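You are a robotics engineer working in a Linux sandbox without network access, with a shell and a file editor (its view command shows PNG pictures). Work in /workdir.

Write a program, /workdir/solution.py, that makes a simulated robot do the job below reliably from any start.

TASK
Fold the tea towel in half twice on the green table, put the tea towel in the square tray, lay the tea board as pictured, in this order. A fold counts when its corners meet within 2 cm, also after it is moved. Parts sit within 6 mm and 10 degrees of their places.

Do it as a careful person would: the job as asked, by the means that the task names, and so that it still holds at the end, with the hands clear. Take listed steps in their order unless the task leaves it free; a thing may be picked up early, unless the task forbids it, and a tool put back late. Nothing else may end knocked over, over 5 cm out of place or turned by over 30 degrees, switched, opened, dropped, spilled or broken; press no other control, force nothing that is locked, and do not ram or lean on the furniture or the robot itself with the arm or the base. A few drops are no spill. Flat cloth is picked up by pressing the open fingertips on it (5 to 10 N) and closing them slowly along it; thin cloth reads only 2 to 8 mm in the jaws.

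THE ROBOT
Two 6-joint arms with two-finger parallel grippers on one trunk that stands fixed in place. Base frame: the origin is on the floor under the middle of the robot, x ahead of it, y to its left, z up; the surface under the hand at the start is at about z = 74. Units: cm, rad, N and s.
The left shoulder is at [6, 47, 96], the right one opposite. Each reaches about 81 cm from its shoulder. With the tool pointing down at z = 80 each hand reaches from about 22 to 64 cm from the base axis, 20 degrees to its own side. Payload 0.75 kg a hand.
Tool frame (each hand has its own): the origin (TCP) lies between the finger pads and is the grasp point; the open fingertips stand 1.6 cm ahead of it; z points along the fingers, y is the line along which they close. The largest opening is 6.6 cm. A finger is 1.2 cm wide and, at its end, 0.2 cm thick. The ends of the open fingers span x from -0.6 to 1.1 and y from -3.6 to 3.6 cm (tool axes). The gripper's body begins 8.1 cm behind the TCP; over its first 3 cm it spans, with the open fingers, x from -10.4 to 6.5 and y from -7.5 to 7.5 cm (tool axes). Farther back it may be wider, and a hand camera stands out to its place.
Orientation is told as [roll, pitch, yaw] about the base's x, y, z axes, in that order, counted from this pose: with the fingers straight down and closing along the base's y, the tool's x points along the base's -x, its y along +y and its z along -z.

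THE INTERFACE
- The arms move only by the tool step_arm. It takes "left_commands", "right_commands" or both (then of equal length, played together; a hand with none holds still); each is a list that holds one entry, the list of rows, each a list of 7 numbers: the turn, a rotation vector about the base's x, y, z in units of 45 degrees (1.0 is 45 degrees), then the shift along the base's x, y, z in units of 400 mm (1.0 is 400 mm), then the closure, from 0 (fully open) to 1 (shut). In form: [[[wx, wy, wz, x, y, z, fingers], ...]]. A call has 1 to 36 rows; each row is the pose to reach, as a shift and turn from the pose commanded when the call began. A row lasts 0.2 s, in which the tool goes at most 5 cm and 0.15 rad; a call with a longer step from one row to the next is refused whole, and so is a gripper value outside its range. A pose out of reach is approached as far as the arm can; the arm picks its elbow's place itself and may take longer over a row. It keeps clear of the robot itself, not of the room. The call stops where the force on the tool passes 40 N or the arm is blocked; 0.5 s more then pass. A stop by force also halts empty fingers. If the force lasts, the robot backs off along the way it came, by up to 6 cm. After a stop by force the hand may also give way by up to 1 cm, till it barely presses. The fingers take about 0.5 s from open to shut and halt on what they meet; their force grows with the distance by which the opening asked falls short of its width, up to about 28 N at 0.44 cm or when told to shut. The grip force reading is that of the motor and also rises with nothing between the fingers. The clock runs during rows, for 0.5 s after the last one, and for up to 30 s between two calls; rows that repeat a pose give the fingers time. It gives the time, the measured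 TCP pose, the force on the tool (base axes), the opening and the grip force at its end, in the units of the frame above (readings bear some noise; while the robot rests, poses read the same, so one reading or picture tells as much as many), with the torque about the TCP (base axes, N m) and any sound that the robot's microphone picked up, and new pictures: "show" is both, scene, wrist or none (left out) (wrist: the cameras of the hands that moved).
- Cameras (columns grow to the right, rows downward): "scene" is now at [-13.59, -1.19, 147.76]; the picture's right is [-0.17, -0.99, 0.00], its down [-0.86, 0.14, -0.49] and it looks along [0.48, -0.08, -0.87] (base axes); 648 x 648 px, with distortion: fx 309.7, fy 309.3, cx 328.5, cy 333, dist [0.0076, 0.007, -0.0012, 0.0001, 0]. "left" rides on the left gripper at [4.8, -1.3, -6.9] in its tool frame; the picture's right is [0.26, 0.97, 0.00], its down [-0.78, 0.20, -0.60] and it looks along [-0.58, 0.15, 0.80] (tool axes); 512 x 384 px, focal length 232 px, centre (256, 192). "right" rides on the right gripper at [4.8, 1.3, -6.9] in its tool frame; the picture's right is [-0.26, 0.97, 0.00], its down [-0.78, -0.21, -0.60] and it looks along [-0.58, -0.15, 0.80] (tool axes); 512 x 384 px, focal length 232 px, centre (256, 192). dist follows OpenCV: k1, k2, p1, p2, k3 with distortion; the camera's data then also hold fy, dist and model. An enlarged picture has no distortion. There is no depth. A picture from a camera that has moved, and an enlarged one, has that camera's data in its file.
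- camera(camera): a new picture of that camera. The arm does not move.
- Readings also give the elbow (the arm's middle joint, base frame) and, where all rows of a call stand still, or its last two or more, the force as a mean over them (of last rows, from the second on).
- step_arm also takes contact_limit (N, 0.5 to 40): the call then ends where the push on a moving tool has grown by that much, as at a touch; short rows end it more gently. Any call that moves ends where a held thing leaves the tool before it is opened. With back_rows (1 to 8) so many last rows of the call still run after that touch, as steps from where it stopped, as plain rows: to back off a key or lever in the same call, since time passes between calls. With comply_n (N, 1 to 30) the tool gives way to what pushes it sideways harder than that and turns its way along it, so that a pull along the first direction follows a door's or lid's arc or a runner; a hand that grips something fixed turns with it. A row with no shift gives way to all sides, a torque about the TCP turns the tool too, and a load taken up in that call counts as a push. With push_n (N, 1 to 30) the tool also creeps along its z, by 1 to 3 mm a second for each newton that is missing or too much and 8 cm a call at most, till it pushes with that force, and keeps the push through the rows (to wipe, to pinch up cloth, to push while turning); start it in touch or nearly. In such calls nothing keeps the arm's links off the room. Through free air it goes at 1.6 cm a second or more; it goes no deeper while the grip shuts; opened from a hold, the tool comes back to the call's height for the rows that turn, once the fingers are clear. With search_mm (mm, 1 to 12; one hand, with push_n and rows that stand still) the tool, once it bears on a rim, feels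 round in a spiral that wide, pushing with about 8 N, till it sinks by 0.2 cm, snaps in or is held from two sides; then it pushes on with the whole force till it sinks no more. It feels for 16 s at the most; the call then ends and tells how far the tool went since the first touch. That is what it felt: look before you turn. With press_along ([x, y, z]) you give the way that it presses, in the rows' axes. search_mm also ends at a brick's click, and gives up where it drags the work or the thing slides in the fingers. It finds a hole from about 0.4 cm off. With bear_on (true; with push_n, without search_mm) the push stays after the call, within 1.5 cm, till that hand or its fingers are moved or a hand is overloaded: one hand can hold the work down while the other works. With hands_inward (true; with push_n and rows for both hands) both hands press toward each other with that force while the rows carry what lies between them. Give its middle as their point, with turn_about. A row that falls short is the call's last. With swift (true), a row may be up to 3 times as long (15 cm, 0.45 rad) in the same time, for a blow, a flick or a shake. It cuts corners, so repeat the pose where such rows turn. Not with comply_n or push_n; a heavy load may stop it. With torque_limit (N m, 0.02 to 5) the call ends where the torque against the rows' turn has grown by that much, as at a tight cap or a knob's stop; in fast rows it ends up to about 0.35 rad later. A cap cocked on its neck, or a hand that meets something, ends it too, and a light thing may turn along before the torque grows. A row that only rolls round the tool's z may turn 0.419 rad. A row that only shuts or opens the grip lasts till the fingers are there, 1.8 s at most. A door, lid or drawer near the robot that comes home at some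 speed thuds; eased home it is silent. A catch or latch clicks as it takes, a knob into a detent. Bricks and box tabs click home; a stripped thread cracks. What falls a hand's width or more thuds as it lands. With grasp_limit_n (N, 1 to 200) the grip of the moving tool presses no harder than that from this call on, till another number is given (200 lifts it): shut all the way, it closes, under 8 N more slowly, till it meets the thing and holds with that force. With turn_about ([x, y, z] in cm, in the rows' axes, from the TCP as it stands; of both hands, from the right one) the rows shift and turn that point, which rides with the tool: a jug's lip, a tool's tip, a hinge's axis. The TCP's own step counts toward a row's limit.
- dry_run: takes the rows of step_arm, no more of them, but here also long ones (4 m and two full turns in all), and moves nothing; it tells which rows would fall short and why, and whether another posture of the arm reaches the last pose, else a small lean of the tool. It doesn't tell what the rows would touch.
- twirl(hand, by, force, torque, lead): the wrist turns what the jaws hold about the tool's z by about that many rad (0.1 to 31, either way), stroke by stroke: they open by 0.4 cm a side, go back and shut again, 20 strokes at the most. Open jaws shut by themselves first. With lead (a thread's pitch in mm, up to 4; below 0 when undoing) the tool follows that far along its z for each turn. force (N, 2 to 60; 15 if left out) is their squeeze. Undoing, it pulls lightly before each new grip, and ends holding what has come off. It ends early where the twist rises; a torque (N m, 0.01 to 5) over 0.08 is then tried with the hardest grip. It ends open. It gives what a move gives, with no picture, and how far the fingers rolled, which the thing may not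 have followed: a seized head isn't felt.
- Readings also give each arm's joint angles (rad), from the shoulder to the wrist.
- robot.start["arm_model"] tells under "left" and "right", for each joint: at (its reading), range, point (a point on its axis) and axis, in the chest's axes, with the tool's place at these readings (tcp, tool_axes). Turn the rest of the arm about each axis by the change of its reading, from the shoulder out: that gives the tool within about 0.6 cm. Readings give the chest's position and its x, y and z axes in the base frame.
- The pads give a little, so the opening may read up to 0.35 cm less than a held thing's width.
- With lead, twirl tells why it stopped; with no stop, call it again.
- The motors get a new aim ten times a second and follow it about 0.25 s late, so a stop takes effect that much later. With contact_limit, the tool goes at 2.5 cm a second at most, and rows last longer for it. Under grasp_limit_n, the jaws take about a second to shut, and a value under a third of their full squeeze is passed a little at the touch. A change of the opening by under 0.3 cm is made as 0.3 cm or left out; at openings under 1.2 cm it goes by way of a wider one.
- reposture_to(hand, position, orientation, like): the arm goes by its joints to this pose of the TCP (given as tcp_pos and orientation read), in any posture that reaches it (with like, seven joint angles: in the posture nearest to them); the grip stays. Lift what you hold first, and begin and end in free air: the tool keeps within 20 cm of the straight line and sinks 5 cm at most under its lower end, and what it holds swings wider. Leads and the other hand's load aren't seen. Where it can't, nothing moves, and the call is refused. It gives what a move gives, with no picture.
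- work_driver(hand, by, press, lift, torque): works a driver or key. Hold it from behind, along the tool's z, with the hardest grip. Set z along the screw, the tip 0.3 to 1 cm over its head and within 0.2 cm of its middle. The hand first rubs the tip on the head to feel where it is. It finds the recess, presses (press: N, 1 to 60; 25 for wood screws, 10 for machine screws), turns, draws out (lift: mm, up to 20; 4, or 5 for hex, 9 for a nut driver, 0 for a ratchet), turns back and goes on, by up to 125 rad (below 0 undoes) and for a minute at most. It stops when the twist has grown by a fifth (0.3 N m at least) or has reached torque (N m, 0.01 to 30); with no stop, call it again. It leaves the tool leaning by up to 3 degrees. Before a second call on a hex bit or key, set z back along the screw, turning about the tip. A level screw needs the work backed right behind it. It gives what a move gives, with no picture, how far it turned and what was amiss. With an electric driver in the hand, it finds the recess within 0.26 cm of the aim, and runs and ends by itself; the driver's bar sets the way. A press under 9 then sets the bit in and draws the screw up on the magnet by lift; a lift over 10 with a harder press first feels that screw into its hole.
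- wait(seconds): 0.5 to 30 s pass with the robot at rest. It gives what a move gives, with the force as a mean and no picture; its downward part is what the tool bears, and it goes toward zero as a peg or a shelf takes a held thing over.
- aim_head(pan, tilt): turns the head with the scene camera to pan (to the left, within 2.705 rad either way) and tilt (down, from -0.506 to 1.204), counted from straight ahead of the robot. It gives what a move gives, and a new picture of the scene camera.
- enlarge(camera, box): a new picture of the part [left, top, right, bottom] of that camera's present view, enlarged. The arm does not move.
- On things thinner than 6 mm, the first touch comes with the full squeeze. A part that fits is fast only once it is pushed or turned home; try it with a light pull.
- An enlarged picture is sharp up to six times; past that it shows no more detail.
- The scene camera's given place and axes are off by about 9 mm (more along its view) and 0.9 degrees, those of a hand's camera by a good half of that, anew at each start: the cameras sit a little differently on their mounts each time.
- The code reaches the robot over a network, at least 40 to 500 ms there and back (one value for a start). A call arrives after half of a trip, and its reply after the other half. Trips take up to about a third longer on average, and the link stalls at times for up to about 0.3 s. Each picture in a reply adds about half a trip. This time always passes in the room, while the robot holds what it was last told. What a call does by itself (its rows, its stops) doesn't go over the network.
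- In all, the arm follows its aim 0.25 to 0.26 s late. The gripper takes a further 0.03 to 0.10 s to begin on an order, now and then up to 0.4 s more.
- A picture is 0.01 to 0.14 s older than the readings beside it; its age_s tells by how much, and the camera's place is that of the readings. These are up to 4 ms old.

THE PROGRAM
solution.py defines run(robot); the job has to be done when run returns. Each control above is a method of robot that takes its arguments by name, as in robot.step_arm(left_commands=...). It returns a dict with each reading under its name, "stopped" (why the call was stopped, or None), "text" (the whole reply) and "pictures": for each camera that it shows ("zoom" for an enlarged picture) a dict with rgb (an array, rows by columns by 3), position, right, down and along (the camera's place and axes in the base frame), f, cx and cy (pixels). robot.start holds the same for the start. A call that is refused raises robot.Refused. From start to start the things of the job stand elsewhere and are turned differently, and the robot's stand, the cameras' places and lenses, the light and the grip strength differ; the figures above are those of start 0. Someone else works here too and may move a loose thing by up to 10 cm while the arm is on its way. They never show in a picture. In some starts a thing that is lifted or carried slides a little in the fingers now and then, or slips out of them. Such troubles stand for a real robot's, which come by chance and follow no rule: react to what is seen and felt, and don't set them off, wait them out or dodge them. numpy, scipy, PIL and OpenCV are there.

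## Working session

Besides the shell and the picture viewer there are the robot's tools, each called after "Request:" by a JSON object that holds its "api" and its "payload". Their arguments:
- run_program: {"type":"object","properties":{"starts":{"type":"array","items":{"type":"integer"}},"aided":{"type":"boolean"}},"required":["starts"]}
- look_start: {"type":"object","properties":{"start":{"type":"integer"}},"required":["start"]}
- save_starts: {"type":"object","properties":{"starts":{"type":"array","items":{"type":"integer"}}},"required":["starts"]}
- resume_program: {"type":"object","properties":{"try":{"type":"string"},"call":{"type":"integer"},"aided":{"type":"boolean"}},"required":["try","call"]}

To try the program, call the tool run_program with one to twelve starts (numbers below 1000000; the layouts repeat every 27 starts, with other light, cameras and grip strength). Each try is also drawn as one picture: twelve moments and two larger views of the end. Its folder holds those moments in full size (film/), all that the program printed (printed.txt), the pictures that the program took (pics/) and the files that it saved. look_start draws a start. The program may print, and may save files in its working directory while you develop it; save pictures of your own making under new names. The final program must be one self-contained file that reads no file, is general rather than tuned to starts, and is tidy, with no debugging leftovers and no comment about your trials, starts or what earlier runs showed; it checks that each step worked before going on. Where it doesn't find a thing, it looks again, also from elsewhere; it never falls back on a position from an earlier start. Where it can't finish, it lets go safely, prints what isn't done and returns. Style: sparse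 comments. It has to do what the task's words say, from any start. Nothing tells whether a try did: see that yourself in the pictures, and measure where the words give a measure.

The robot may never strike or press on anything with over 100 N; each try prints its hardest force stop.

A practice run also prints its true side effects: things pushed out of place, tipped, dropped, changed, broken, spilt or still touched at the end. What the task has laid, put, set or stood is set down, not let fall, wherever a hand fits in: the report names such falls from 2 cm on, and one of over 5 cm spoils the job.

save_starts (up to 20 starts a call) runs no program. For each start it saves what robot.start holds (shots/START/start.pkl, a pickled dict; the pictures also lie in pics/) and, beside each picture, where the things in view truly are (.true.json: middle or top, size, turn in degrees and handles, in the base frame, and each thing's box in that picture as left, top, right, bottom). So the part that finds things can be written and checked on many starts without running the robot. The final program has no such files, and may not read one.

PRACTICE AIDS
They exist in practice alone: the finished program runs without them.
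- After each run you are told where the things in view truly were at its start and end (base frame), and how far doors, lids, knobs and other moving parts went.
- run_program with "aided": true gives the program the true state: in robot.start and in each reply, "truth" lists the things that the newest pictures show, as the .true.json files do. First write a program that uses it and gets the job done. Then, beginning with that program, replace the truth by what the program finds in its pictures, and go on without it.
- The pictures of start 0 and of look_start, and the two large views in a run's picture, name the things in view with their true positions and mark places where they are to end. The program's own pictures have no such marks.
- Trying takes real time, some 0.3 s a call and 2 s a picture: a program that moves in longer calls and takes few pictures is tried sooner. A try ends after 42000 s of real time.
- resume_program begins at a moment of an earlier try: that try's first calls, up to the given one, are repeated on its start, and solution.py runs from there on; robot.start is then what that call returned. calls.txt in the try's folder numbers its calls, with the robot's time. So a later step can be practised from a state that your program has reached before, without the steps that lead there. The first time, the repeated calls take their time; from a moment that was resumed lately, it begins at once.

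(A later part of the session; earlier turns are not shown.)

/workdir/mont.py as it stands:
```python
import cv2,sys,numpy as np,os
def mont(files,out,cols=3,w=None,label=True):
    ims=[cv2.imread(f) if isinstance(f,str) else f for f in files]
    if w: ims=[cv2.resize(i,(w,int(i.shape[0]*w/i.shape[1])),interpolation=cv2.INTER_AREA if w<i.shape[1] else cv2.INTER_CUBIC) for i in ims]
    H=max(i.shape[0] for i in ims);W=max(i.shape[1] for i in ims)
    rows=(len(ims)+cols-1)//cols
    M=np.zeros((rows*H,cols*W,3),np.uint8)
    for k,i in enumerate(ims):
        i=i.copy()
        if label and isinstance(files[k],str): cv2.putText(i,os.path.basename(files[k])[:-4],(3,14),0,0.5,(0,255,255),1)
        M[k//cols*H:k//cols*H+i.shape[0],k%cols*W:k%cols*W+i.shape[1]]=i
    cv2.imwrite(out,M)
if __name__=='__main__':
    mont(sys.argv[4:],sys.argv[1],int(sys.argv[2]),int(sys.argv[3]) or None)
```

```bash
cd /workdir && cat runs/073_start39/log.txt | cut -c1-260 && ls runs/073_start39
```

```text
#152 t=259.4 rt=1297 SNAP [[27.6, 4.1, 0.2], [56.3, 3.5, 0.1], [56.2, 3.9, 0.2], [27.5, 4.5, 0.4]] top 75.3
      press [('left', array([40.97,  2.6 ]), 0.75, array([-0.07,  0.11,  0.5 ])), ('right', array([41.14, -8.  ]), 0.65, array([ 0.14, -0.01,  0.54]))]
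#158 t=271.5 rt=1351 SNAP gath [[29.7, 4.1, 74.2], [54.6, 4.2, 74.1], [54.5, 4.6, 74.2], [29.6, 4.4, 74.4]] open 0.45 top 76.7 jaws [3.04, 3.04]
      tips [('left', array([40.97,  2.5 ,  0.46])), ('right', array([41.45, -7.74,  0.53]))]
       T(12.5,-0.1,z0.4) A(12.4,0.2,z0.2) B(-12.5,0.1,z0.1) U(-12.4,-0.3,z0.2) top 2.7
      abs TU 42.02 24.9 AB 42.12 24.9
#159 t=271.5 rt=1356 SNAP gathL [[29.7, 4.1, 74.2], [54.6, 4.2, 74.1], [54.5, 4.6, 74.2], [29.6, 4.4, 74.4]] open 0.45 top 76.7 jaws [3.04, 3.04]
#160 t=271.5 rt=1360 SNAP gathR [[29.7, 4.1, 74.2], [54.6, 4.2, 74.1], [54.5, 4.6, 74.2], [29.6, 4.4, 74.4]] open 0.45 top 76.7 jaws [3.04, 3.04]
      press [('left', array([38.25,  5.94]), 0.75, array([-0.34,  0.42,  0.29])), ('right', array([ 38.61, -11.18]), 0.65, array([-0.47, -0.42,  0.38]))]
      press [('left', array([38.53,  5.6 ]), 0.75, array([-0.25,  0.4 ,  0.29])), ('right', array([ 38.99, -10.84]), 0.65, array([-0.25, -0.35,  0.38]))]
#170 t=284.7 rt=1398 SNAP out [[29.5, 4.3, 74.2], [54.7, 4.2, 74.1], [54.5, 4.5, 74.2], [29.4, 4.5, 74.4]] open 0.45 top 76.7 jaws [4.95, 4.92]
      tips [('left', array([38.28,  6.  ,  0.91])), ('right', array([ 38.74, -11.19,   1.  ]))]
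       T(12.6,-0.1,z0.4) A(12.5,0.1,z0.2) B(-12.7,0.2,z0.1) U(-12.5,-0.1,z0.2) top 2.7
      abs TU 41.92 25.1 AB 42.07 25.2
#171 t=284.7 rt=1400 SNAP outL [[29.5, 4.3, 74.2], [54.7, 4.2, 74.1], [54.5, 4.5, 74.2], [29.4, 4.5, 74.4]] open 0.45 top 76.7 jaws [4.95, 4.92]
#172 t=284.7 rt=1401 SNAP outR [[29.5, 4.3, 74.2], [54.7, 4.2, 74.1], [54.5, 4.5, 74.2], [29.4, 4.5, 74.4]] open 0.45 top 76.7 jaws [4.95, 4.92]
#175 t=288.6 rt=1422 SNAP in [[29.4, 4.2, 74.2], [54.7, 4.2, 74.1], [54.5, 4.6, 74.2], [29.3, 4.5, 74.4]] open 0.44 top 77.4 jaws [5.02, 5.02]
      tips [('left', array([38.06,  2.95,  1.77])), ('right', array([38.76, -8.22,  1.84]))]
       T(12.7,-0.1,z0.4) A(12.6,0.2,z0.2) B(-12.7,0.2,z0.1) U(-12.5,-0.2,z0.2) top 3.4
      abs TU 41.87 25.2 AB 42.02 25.3
#176 t=288.6 rt=1426 SNAP inL [[29.4, 4.2, 74.2], [54.7, 4.2, 74.1], [54.5, 4.6, 74.2], [29.3, 4.5, 74.4]] open 0.44 top 77.4 jaws [5.02, 5.02]
#177 t=288.6 rt=1429 SNAP inR [[29.4, 4.2, 74.2], [54.7, 4.2, 74.1], [54.5, 4.6, 74.2], [29.3, 4.5, 74.4]] open 0.44 top 77.4 jaws [5.02, 5.02]
#179 t=292.1 rt=1453 SNAP took [[30.2, 3.6, 74.2], [53.9, 4.9, 74.1], [54.2, 5.1, 74.2], [30.5, 3.8, 74.3]] open 0.43 top 77.6 jaws [0.36, 0.23]
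      tips [('left', array([40.49,  3.04,  1.51])), ('right', array([41.04, -8.44,  1.5 ]))]
       T(11.7,0.5,z0.3) A(12.0,0.8,z0.2) B(-11.7,-0.5,z0.1) U(-12.0,-0.8,z0.2) top 3.6
      abs TU 42.32 23.7 AB 42.02 23.7
#180 t=292.1 rt=1456 SNAP tookL [[30.2, 3.6, 74.2], [54.0, 4.9, 74.1], [54.2, 5.1, 74.2], [30.5, 3.8, 74.3]] open 0.43 top 77.6 jaws [0.36, 0.23]
#181 t=292.1 rt=1459 SNAP tookR [[30.2, 3.6, 74.2], [54.0, 4.9, 74.1], [54.2, 5.1, 74.2], [30.5, 3.8, 74.3]] open 0.43 top 77.6 jaws [0.36, 0.23]
#184 t=298.1 rt=1504 SNAP hang [[22.5, 12.0, 78.3], [22.8, 11.8, 75.5], [24.7, 13.6, 77.3], [22.5, 12.8, 79.4]] open 0.09 top 92.1 jaws [0.36, 0.23]
      tips [('left', array([23.61, 11.75, 15.92])), ('right', array([23.5 , -0.67, 15.63]))]
       T(0.6,-0.2,z5.4) A(0.6,0.5,z4.3) B(0.3,0.8,z1.5) U(-1.6,-1.1,z3.3) top 18.1
      abs TU 23.57 2.2 AB 22.62 0.3
#185 t=298.1 rt=1508 SNAP hangL [[22.8, 12.0, 78.3], [23.2, 11.8, 75.5], [26.5, 13.9, 77.4], [22.7, 12.8, 79.4]] open 0.09 top 92.1 jaws [0.36, 0.23]
#186 t=298.1 rt=1511 SNAP hangR [[23.1, 12.0, 78.3], [23.8, 11.9, 75.5], [25.3, 13.6, 77.3], [23.0, 12.8, 79.3]] open 0.09 top 92.1 jaws [0.36, 0.23]
#188 t=303.5 rt=1550 SNAP land [[34.4, 12.2, 74.6], [31.9, 11.4, 74.1], [34.0, 13.4, 74.3], [35.3, 12.7, 74.8]] open 0.25 top 79.2 jaws [0.36, 0.23]
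      tips [('left', array([44.89, 11.16,  3.17])), ('right', array([44.89,  0.04,  1.59]))]
       T(-1.4,-0.3,z0.8) A(-0.5,0.2,z0.6) B(2.0,1.0,z0.1) U(-0.1,-1.0,z0.3) top 5.2
      abs TU 34.62 -1.3 AB 33.12 -2.5
#189 t=303.5 rt=1554 SNAP landL [[34.4, 12.2, 74.6], [31.8, 11.4, 74.1], [34.0, 13.4, 74.3], [35.3, 12.7, 74.8]] open 0.25 top 79.1 jaws [0.36, 0.23]
#190 t=303.5 rt=1559 SNAP landR [[34.4, 12.2, 74.6], [31.8, 11.4, 74.1], [34.0, 13.4, 74.3], [35.3, 12.7, 74.8]] open 0.25 top 79.1 jaws [0.36, 0.23]
#152-194 t=313.6 rt=1602 fold_again  -> True
#199 t=314.7 rt=1615 SNAP [[34.4, 12.3, 0.6], [31.8, 11.4, 0.1], [34.0, 13.4, 0.3], [35.2, 12.7, 0.7]] top 76.8
Traceback (most recent call last):
  File "solution.py", line 2528, in run
    cl=F.look(MAP.outline(scene.towel)); second(robot,rig,scene,F,S,cl)
                                         ~~~~~~^^^^^^^^^^^^^^^^^^^^^^^^
  File "solution.py", line 2515, in second
    cl=F.prepare(); say2('fold2',V['name'],mism(rig)[-1],rel(rig,-AHEAD,o))
  File "solution.py", line 2448, in prepare
    cl=prep(area); S['k']+=1; save_state(rig,scene,f"st{robot.n+1:03d}",place=F.place,fin=F.fin)
                              ~~~~~~~~~~^^^^^^^^^^^^^^^^^^^^^^^^^^^^^^^^^^^^^^^^^^^^^^^^^^^^^^^^
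  File "solution.py", line 2377, in save_state
    pickle.dump(d,open(name+'.pkl','wb')); log('STATE',name,'call',rig.robot.n,'t',rig.robot.t)
    ~~~~~~~~~~~^^^^^^^^^^^^^^^^^^^^^^^^^^
AttributeError: Can't get local object 'instrument.<locals>.move'

calls.txt
film
film.png
log.txt
pics
printed.txt
s152.pkl
s152.png
s158_gath.pkl
s158_gath.png
s159_gathL.pkl
s159_gathL.png
s160_gathR.pkl
s160_gathR.png
s170_out.pkl
s170_out.png
s171_outL.pkl
s171_outL.png
s172_outR.pkl
s172_outR.png
s175_in.pkl
s175_in.png
s176_inL.pkl
s176_inL.png
s177_inR.pkl
s177_inR.png
s179_took.pkl
s179_took.png
s180_tookL.pkl
s180_tookL.png
s181_tookR.pkl
s181_tookR.png
s184_hang.pkl
s184_hang.png
s185_hangL.pkl
s185_hangL.png
s186_hangR.pkl
s186_hangR.png
s188_land.pkl
s188_land.png
s189_landL.pkl
s189_landL.png
s190_landR.pkl
s190_landR.png
s199.pkl
s199.png
solution.py
st200.pkl
```

```bash
cd /workdir && R=runs/073_start39; python3 mont.py pics/a.png 5 400 $R/s158_gath.png $R/s170_out.png $R/s175_in.png $R/s179_took.png $R/s188_land.png $R/s159_gathL.png $R/s171_outL.png $R/s176_inL.png $R/s180_tookL.png $R/s189_landL.png $R/s160_gathR.png $R/s172_outR.png $R/s177_inR.png $R/s181_tookR.png $R/s190_landR.png $R/s184_hang.png $R/s185_hangL.png $R/s186_hangR.png $R/s199.png
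```

```text
(no output)
```

View /workdir/pics/a.png

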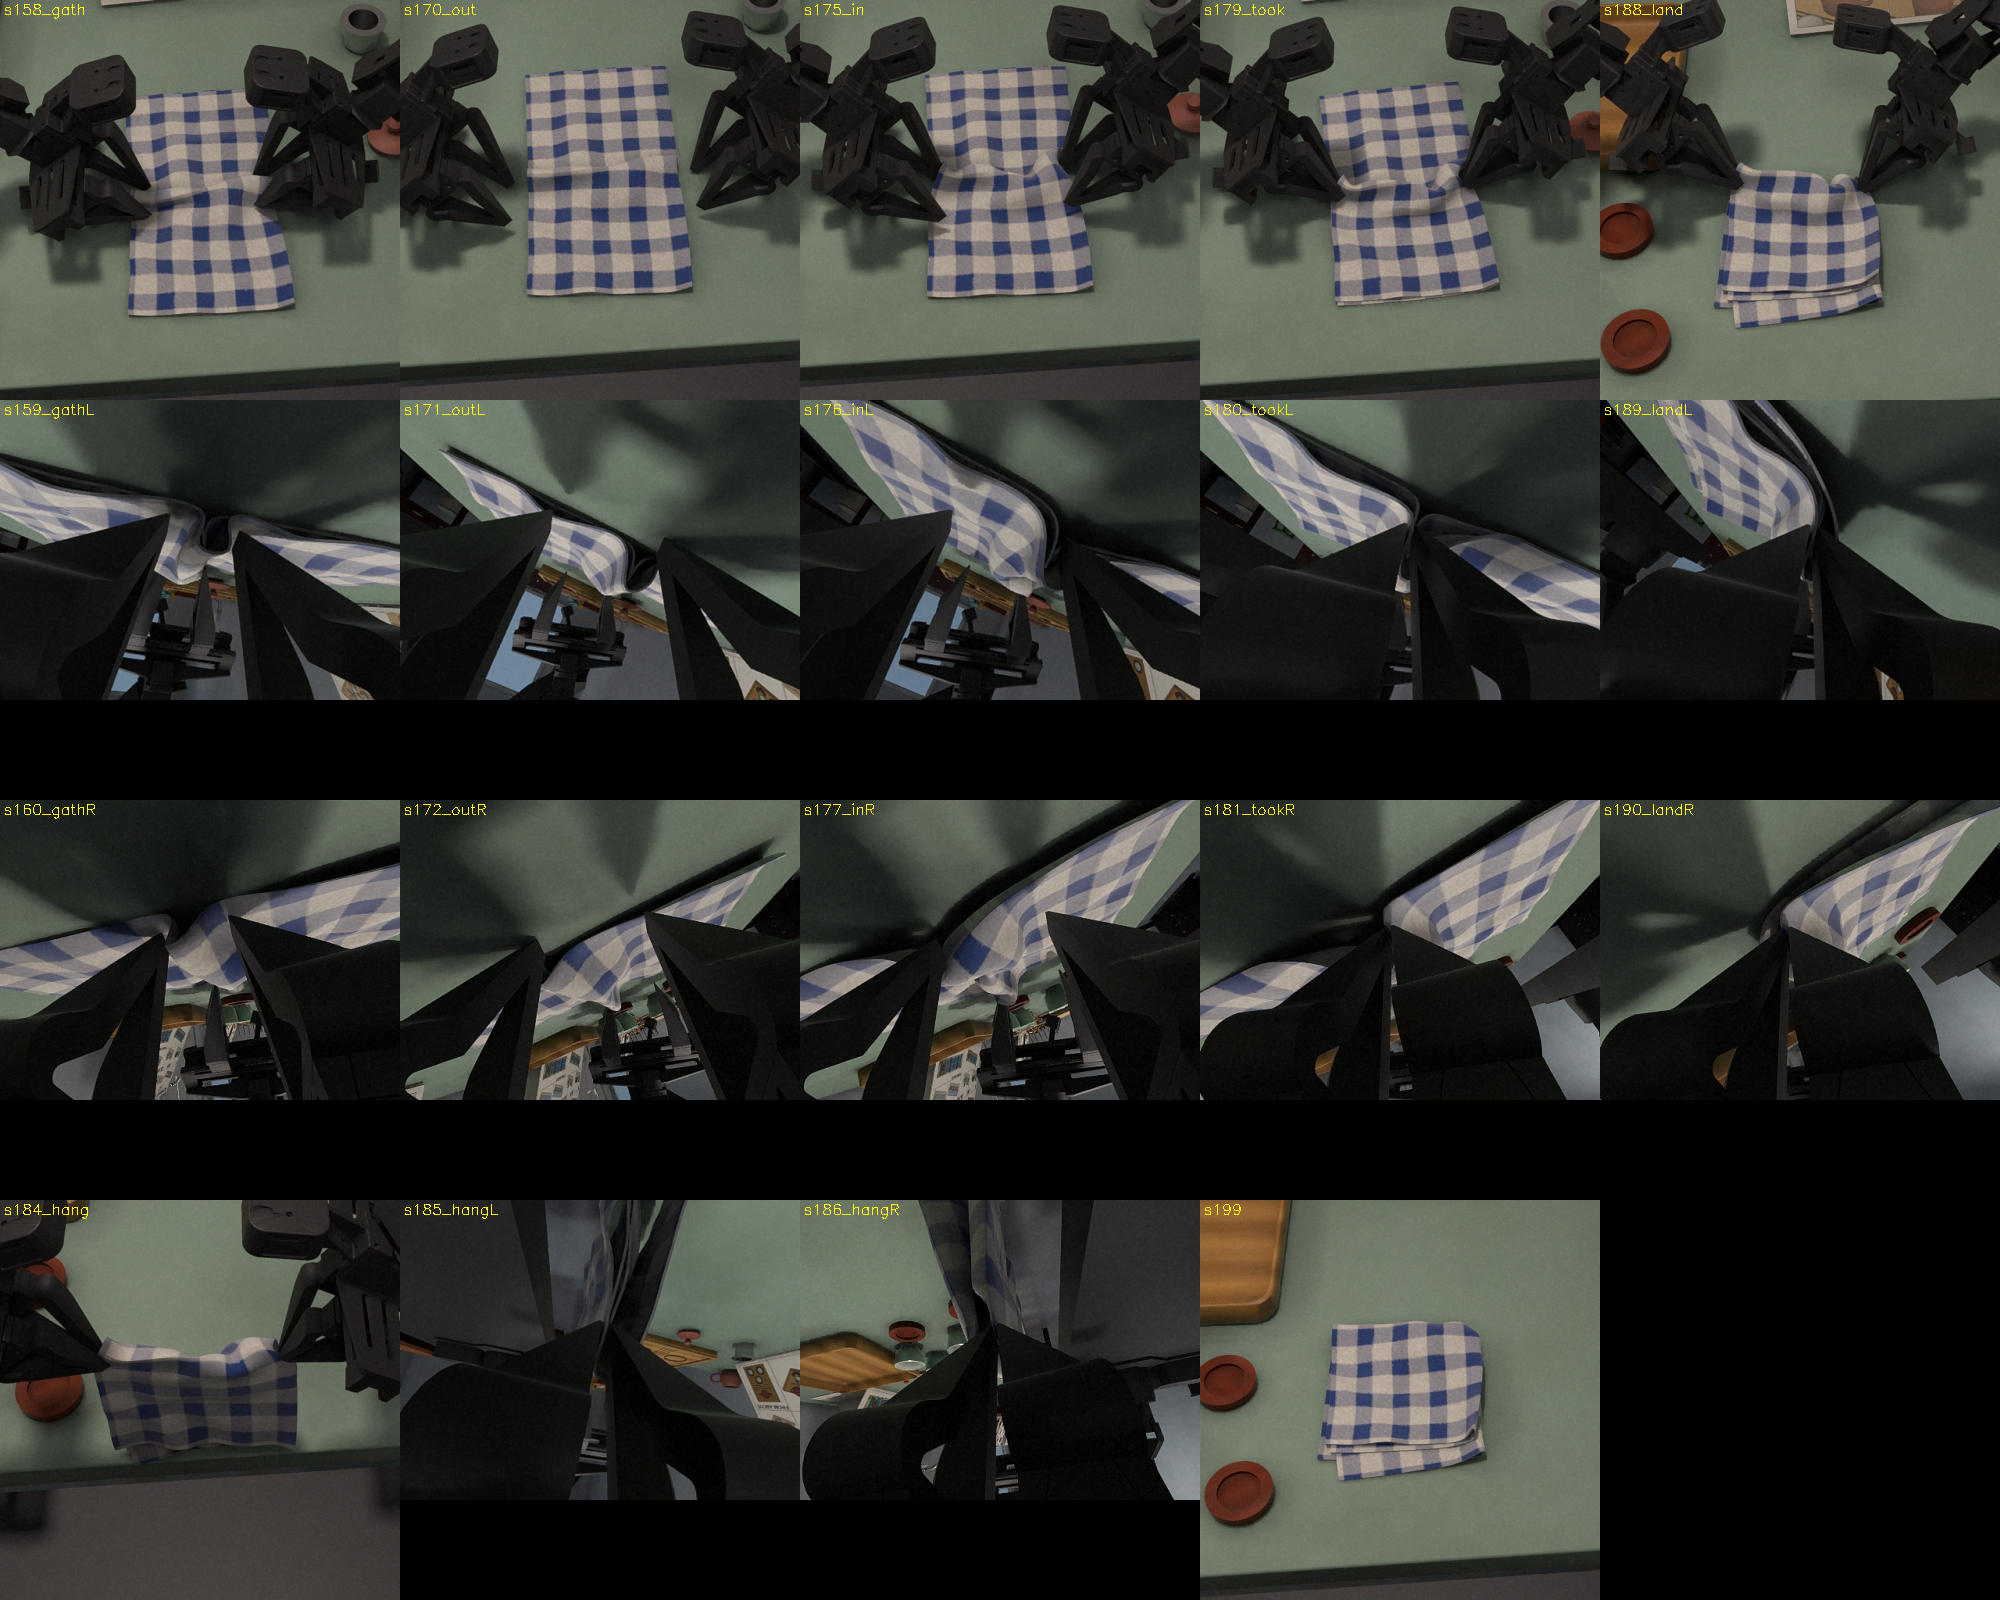

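```bash
cd /workdir && cat > wm.py <<'EOF'
# wm.py DIR tags... : wrist views turned upright and brightened
import sys,glob,cv2,numpy as np
d=sys.argv[1]; ims=[]
for t in sys.argv[2:]:
    f=sorted(glob.glob(f'{d}/s*_{t}.png'))
    if not f: ims.append(np.zeros((480,640,3),np.uint8)); continue
    im=cv2.imread(f[0])[::-1,::-1]; h,w=im.shape[:2]
    im=cv2.resize(im[h//6:5*h//6,w//6:5*w//6],(640,480),interpolation=cv2.INTER_CUBIC); im=np.uint8(255*(im/255)**.5)
    cv2.putText(im,t,(5,20),0,.7,(0,255,255),2); ims.append(im)
while len(ims)%3: ims.append(ims[0]*0)
cv2.imwrite('pics/a.png',np.vstack([np.hstack(ims[k:k+3]) for k in range(0,len(ims),3)]))
EOF
python3 wm.py runs/073_start39 gathL outL inL tookL hangL landL outR inR tookR; sed -i 's/if k not in(.robot.,.reading.,.lens.)/if k not in("robot","reading","lens","move")/' exp/dev.py; grep -c '"move"' exp/dev.py
```

```text
1
```

View /workdir/pics/a.png

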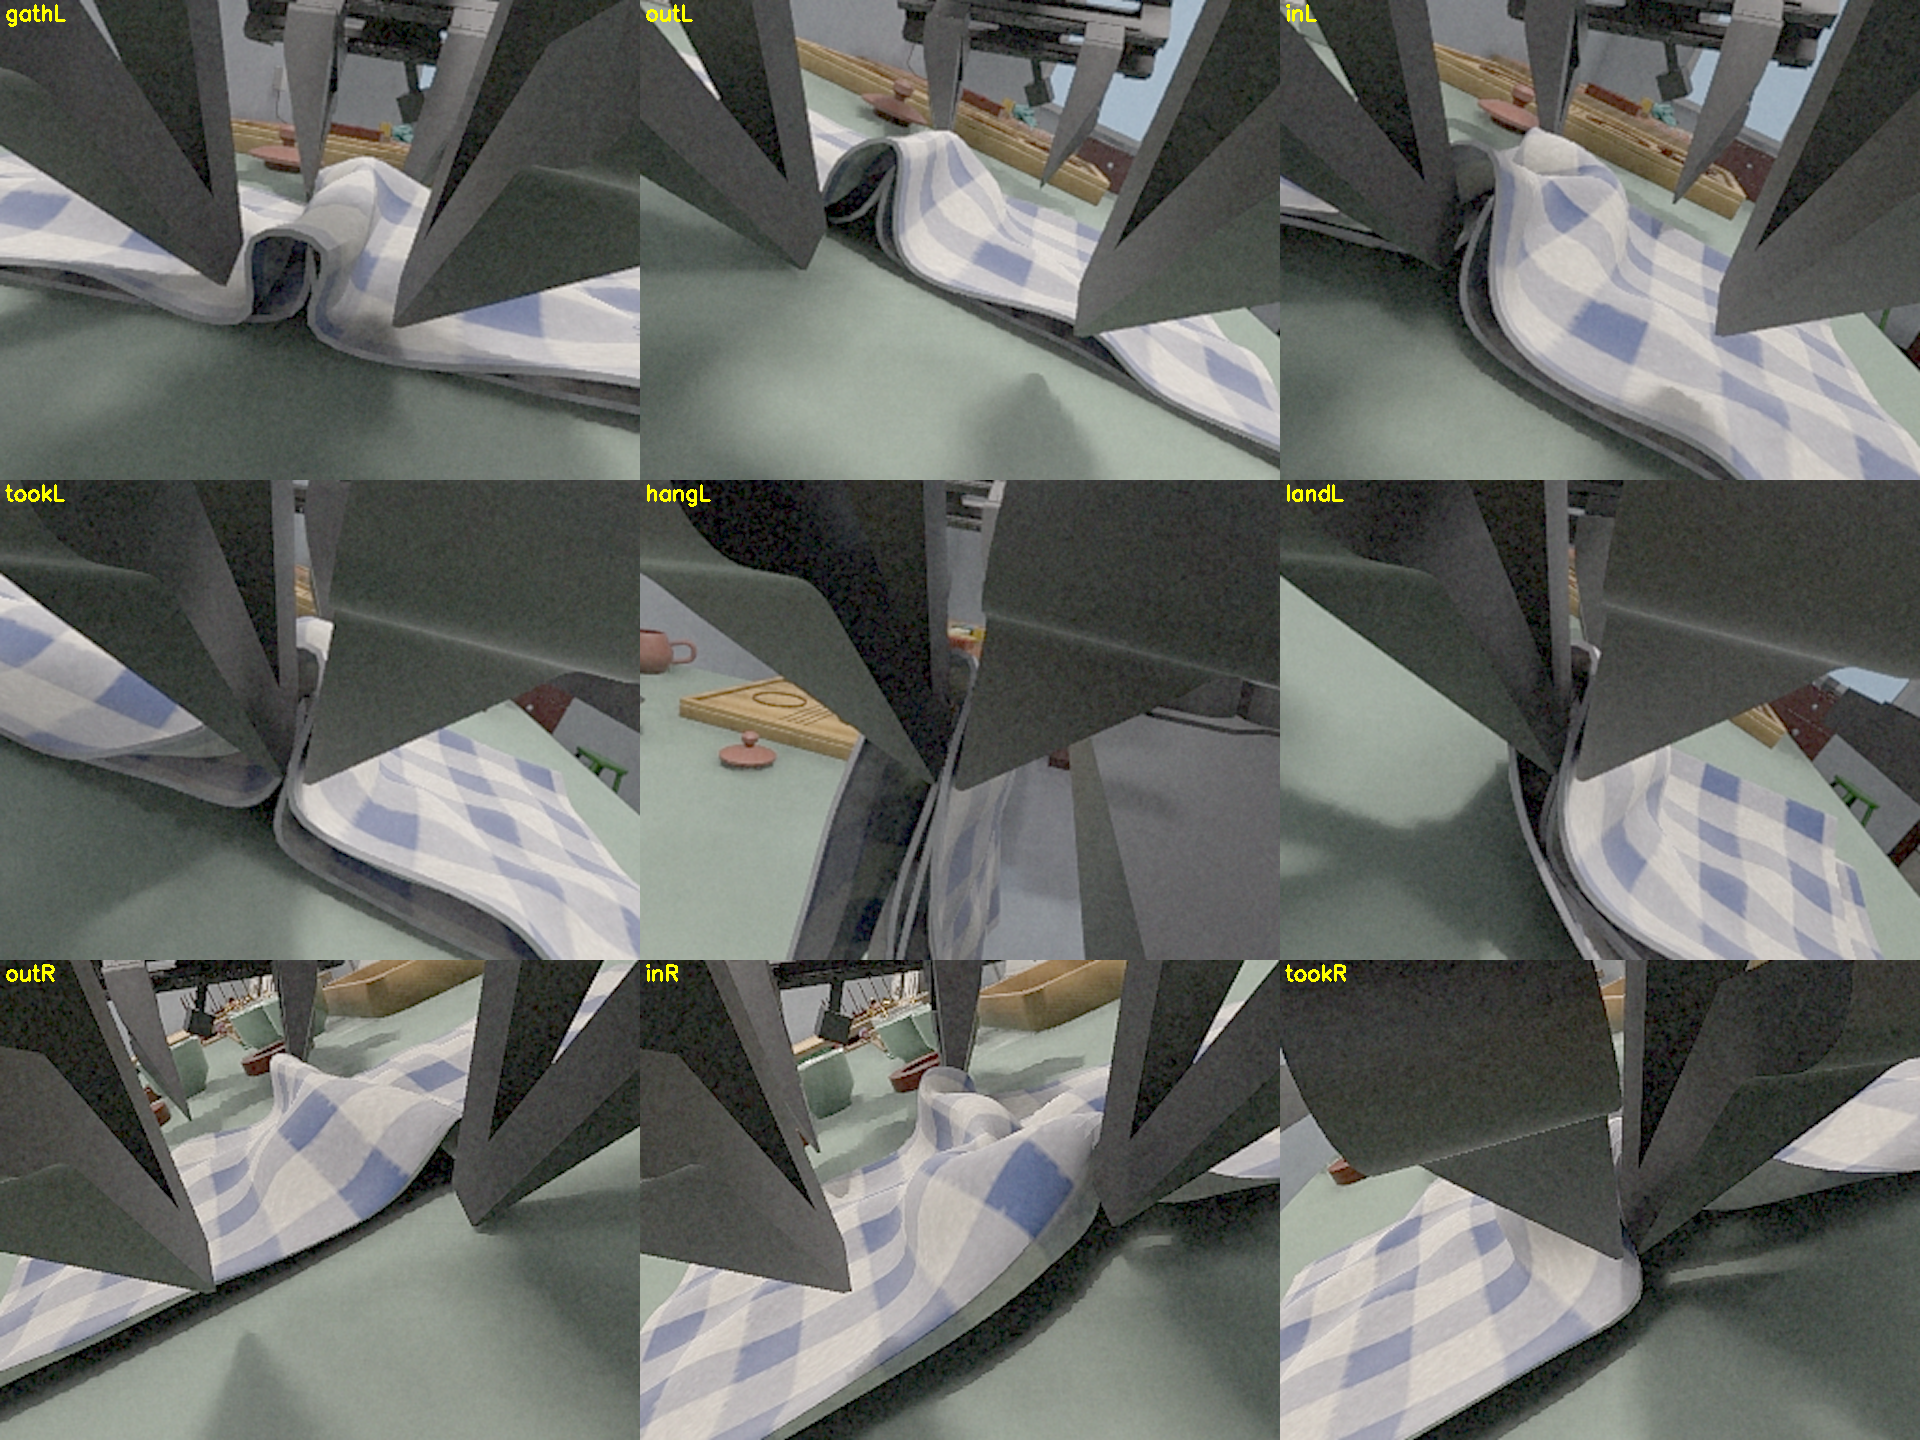

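```bash
cd /workdir; cat f2abs.py f2log.py
```

```text
import sys,re,glob,numpy as np
np.set_printoptions(precision=2,suppress=True)
run=sys.argv[1]
for s in sys.argv[2:]:
    L=open(f'runs/{run}_start{s}/log.txt').read().split('\n'); i=[k for k,l in enumerate(L) if l.startswith('>>> fold1')]
    o=eval([l for l in L if l.startswith('LAYERS')][-1][7:]); out=[]
    j=max(k for k in range(i[-1]) if 'SNAP [' in L[k])
    for l in L[j:]:
        m=re.match(r'#(\d+) .*SNAP (\w*) ?(\[\[.*?\]\])',l)
        if m and m.group(2) in('','gath','took'):
            c=np.array(eval(m.group(3)))[o]; out.append(f'{m.group(2)} TU {(c[0,0]+c[3,0])/2:.2f} len {c[3,0]-c[0,0]:.1f} AB {(c[1,0]+c[2,0])/2:.2f} len {c[2,0]-c[1,0]:.1f}')
        if ' pinch ' in l:
            for m in re.finditer(r"'(left|right)', array\(\[(.*?)\]\).*?tip-aim', array\(\[(.*?)\]\), ([\d.]+)",l): out.append(f'{m.group(1)[0]} aim {float(m.group(2).split(",")[0]):.2f} tip {float(m.group(3).split(",")[0]):+.2f} ({m.group(4)})')
        if 'SNAP hang' in l: break
    print(s,' | '.join(out))
import sys,re,glob
run=sys.argv[1]
for s in sys.argv[2:]:
    L=open(f'runs/{run}_start{s}/log.txt').read().split('\n'); i=[k for k,l in enumerate(L) if l.startswith('>>> fold1')]
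    if not i: continue
    print('==',s)
    for l in L[i[-1]:]:
        l=re.sub(r'array|np.float64| rt=\d+','',l); l=re.sub(r' +',' ',l)
        m=re.match(r'#(\d+) .*SNAP (\w+) .*jaws (.*)',l)
        if m:
            if not m.group(2).endswith('L'): print('  ',m.group(1),m.group(2),m.group(3),end=' ')
        elif 'tips' in l: print(re.sub(r"'left',|'right',|[\[\]\(\)]|tips",'',l),end=' ')
        elif l.startswith(' T('): print(l)
        elif l.startswith('>>>'): print(l)
        if l.startswith('>>> fold2'): break
```

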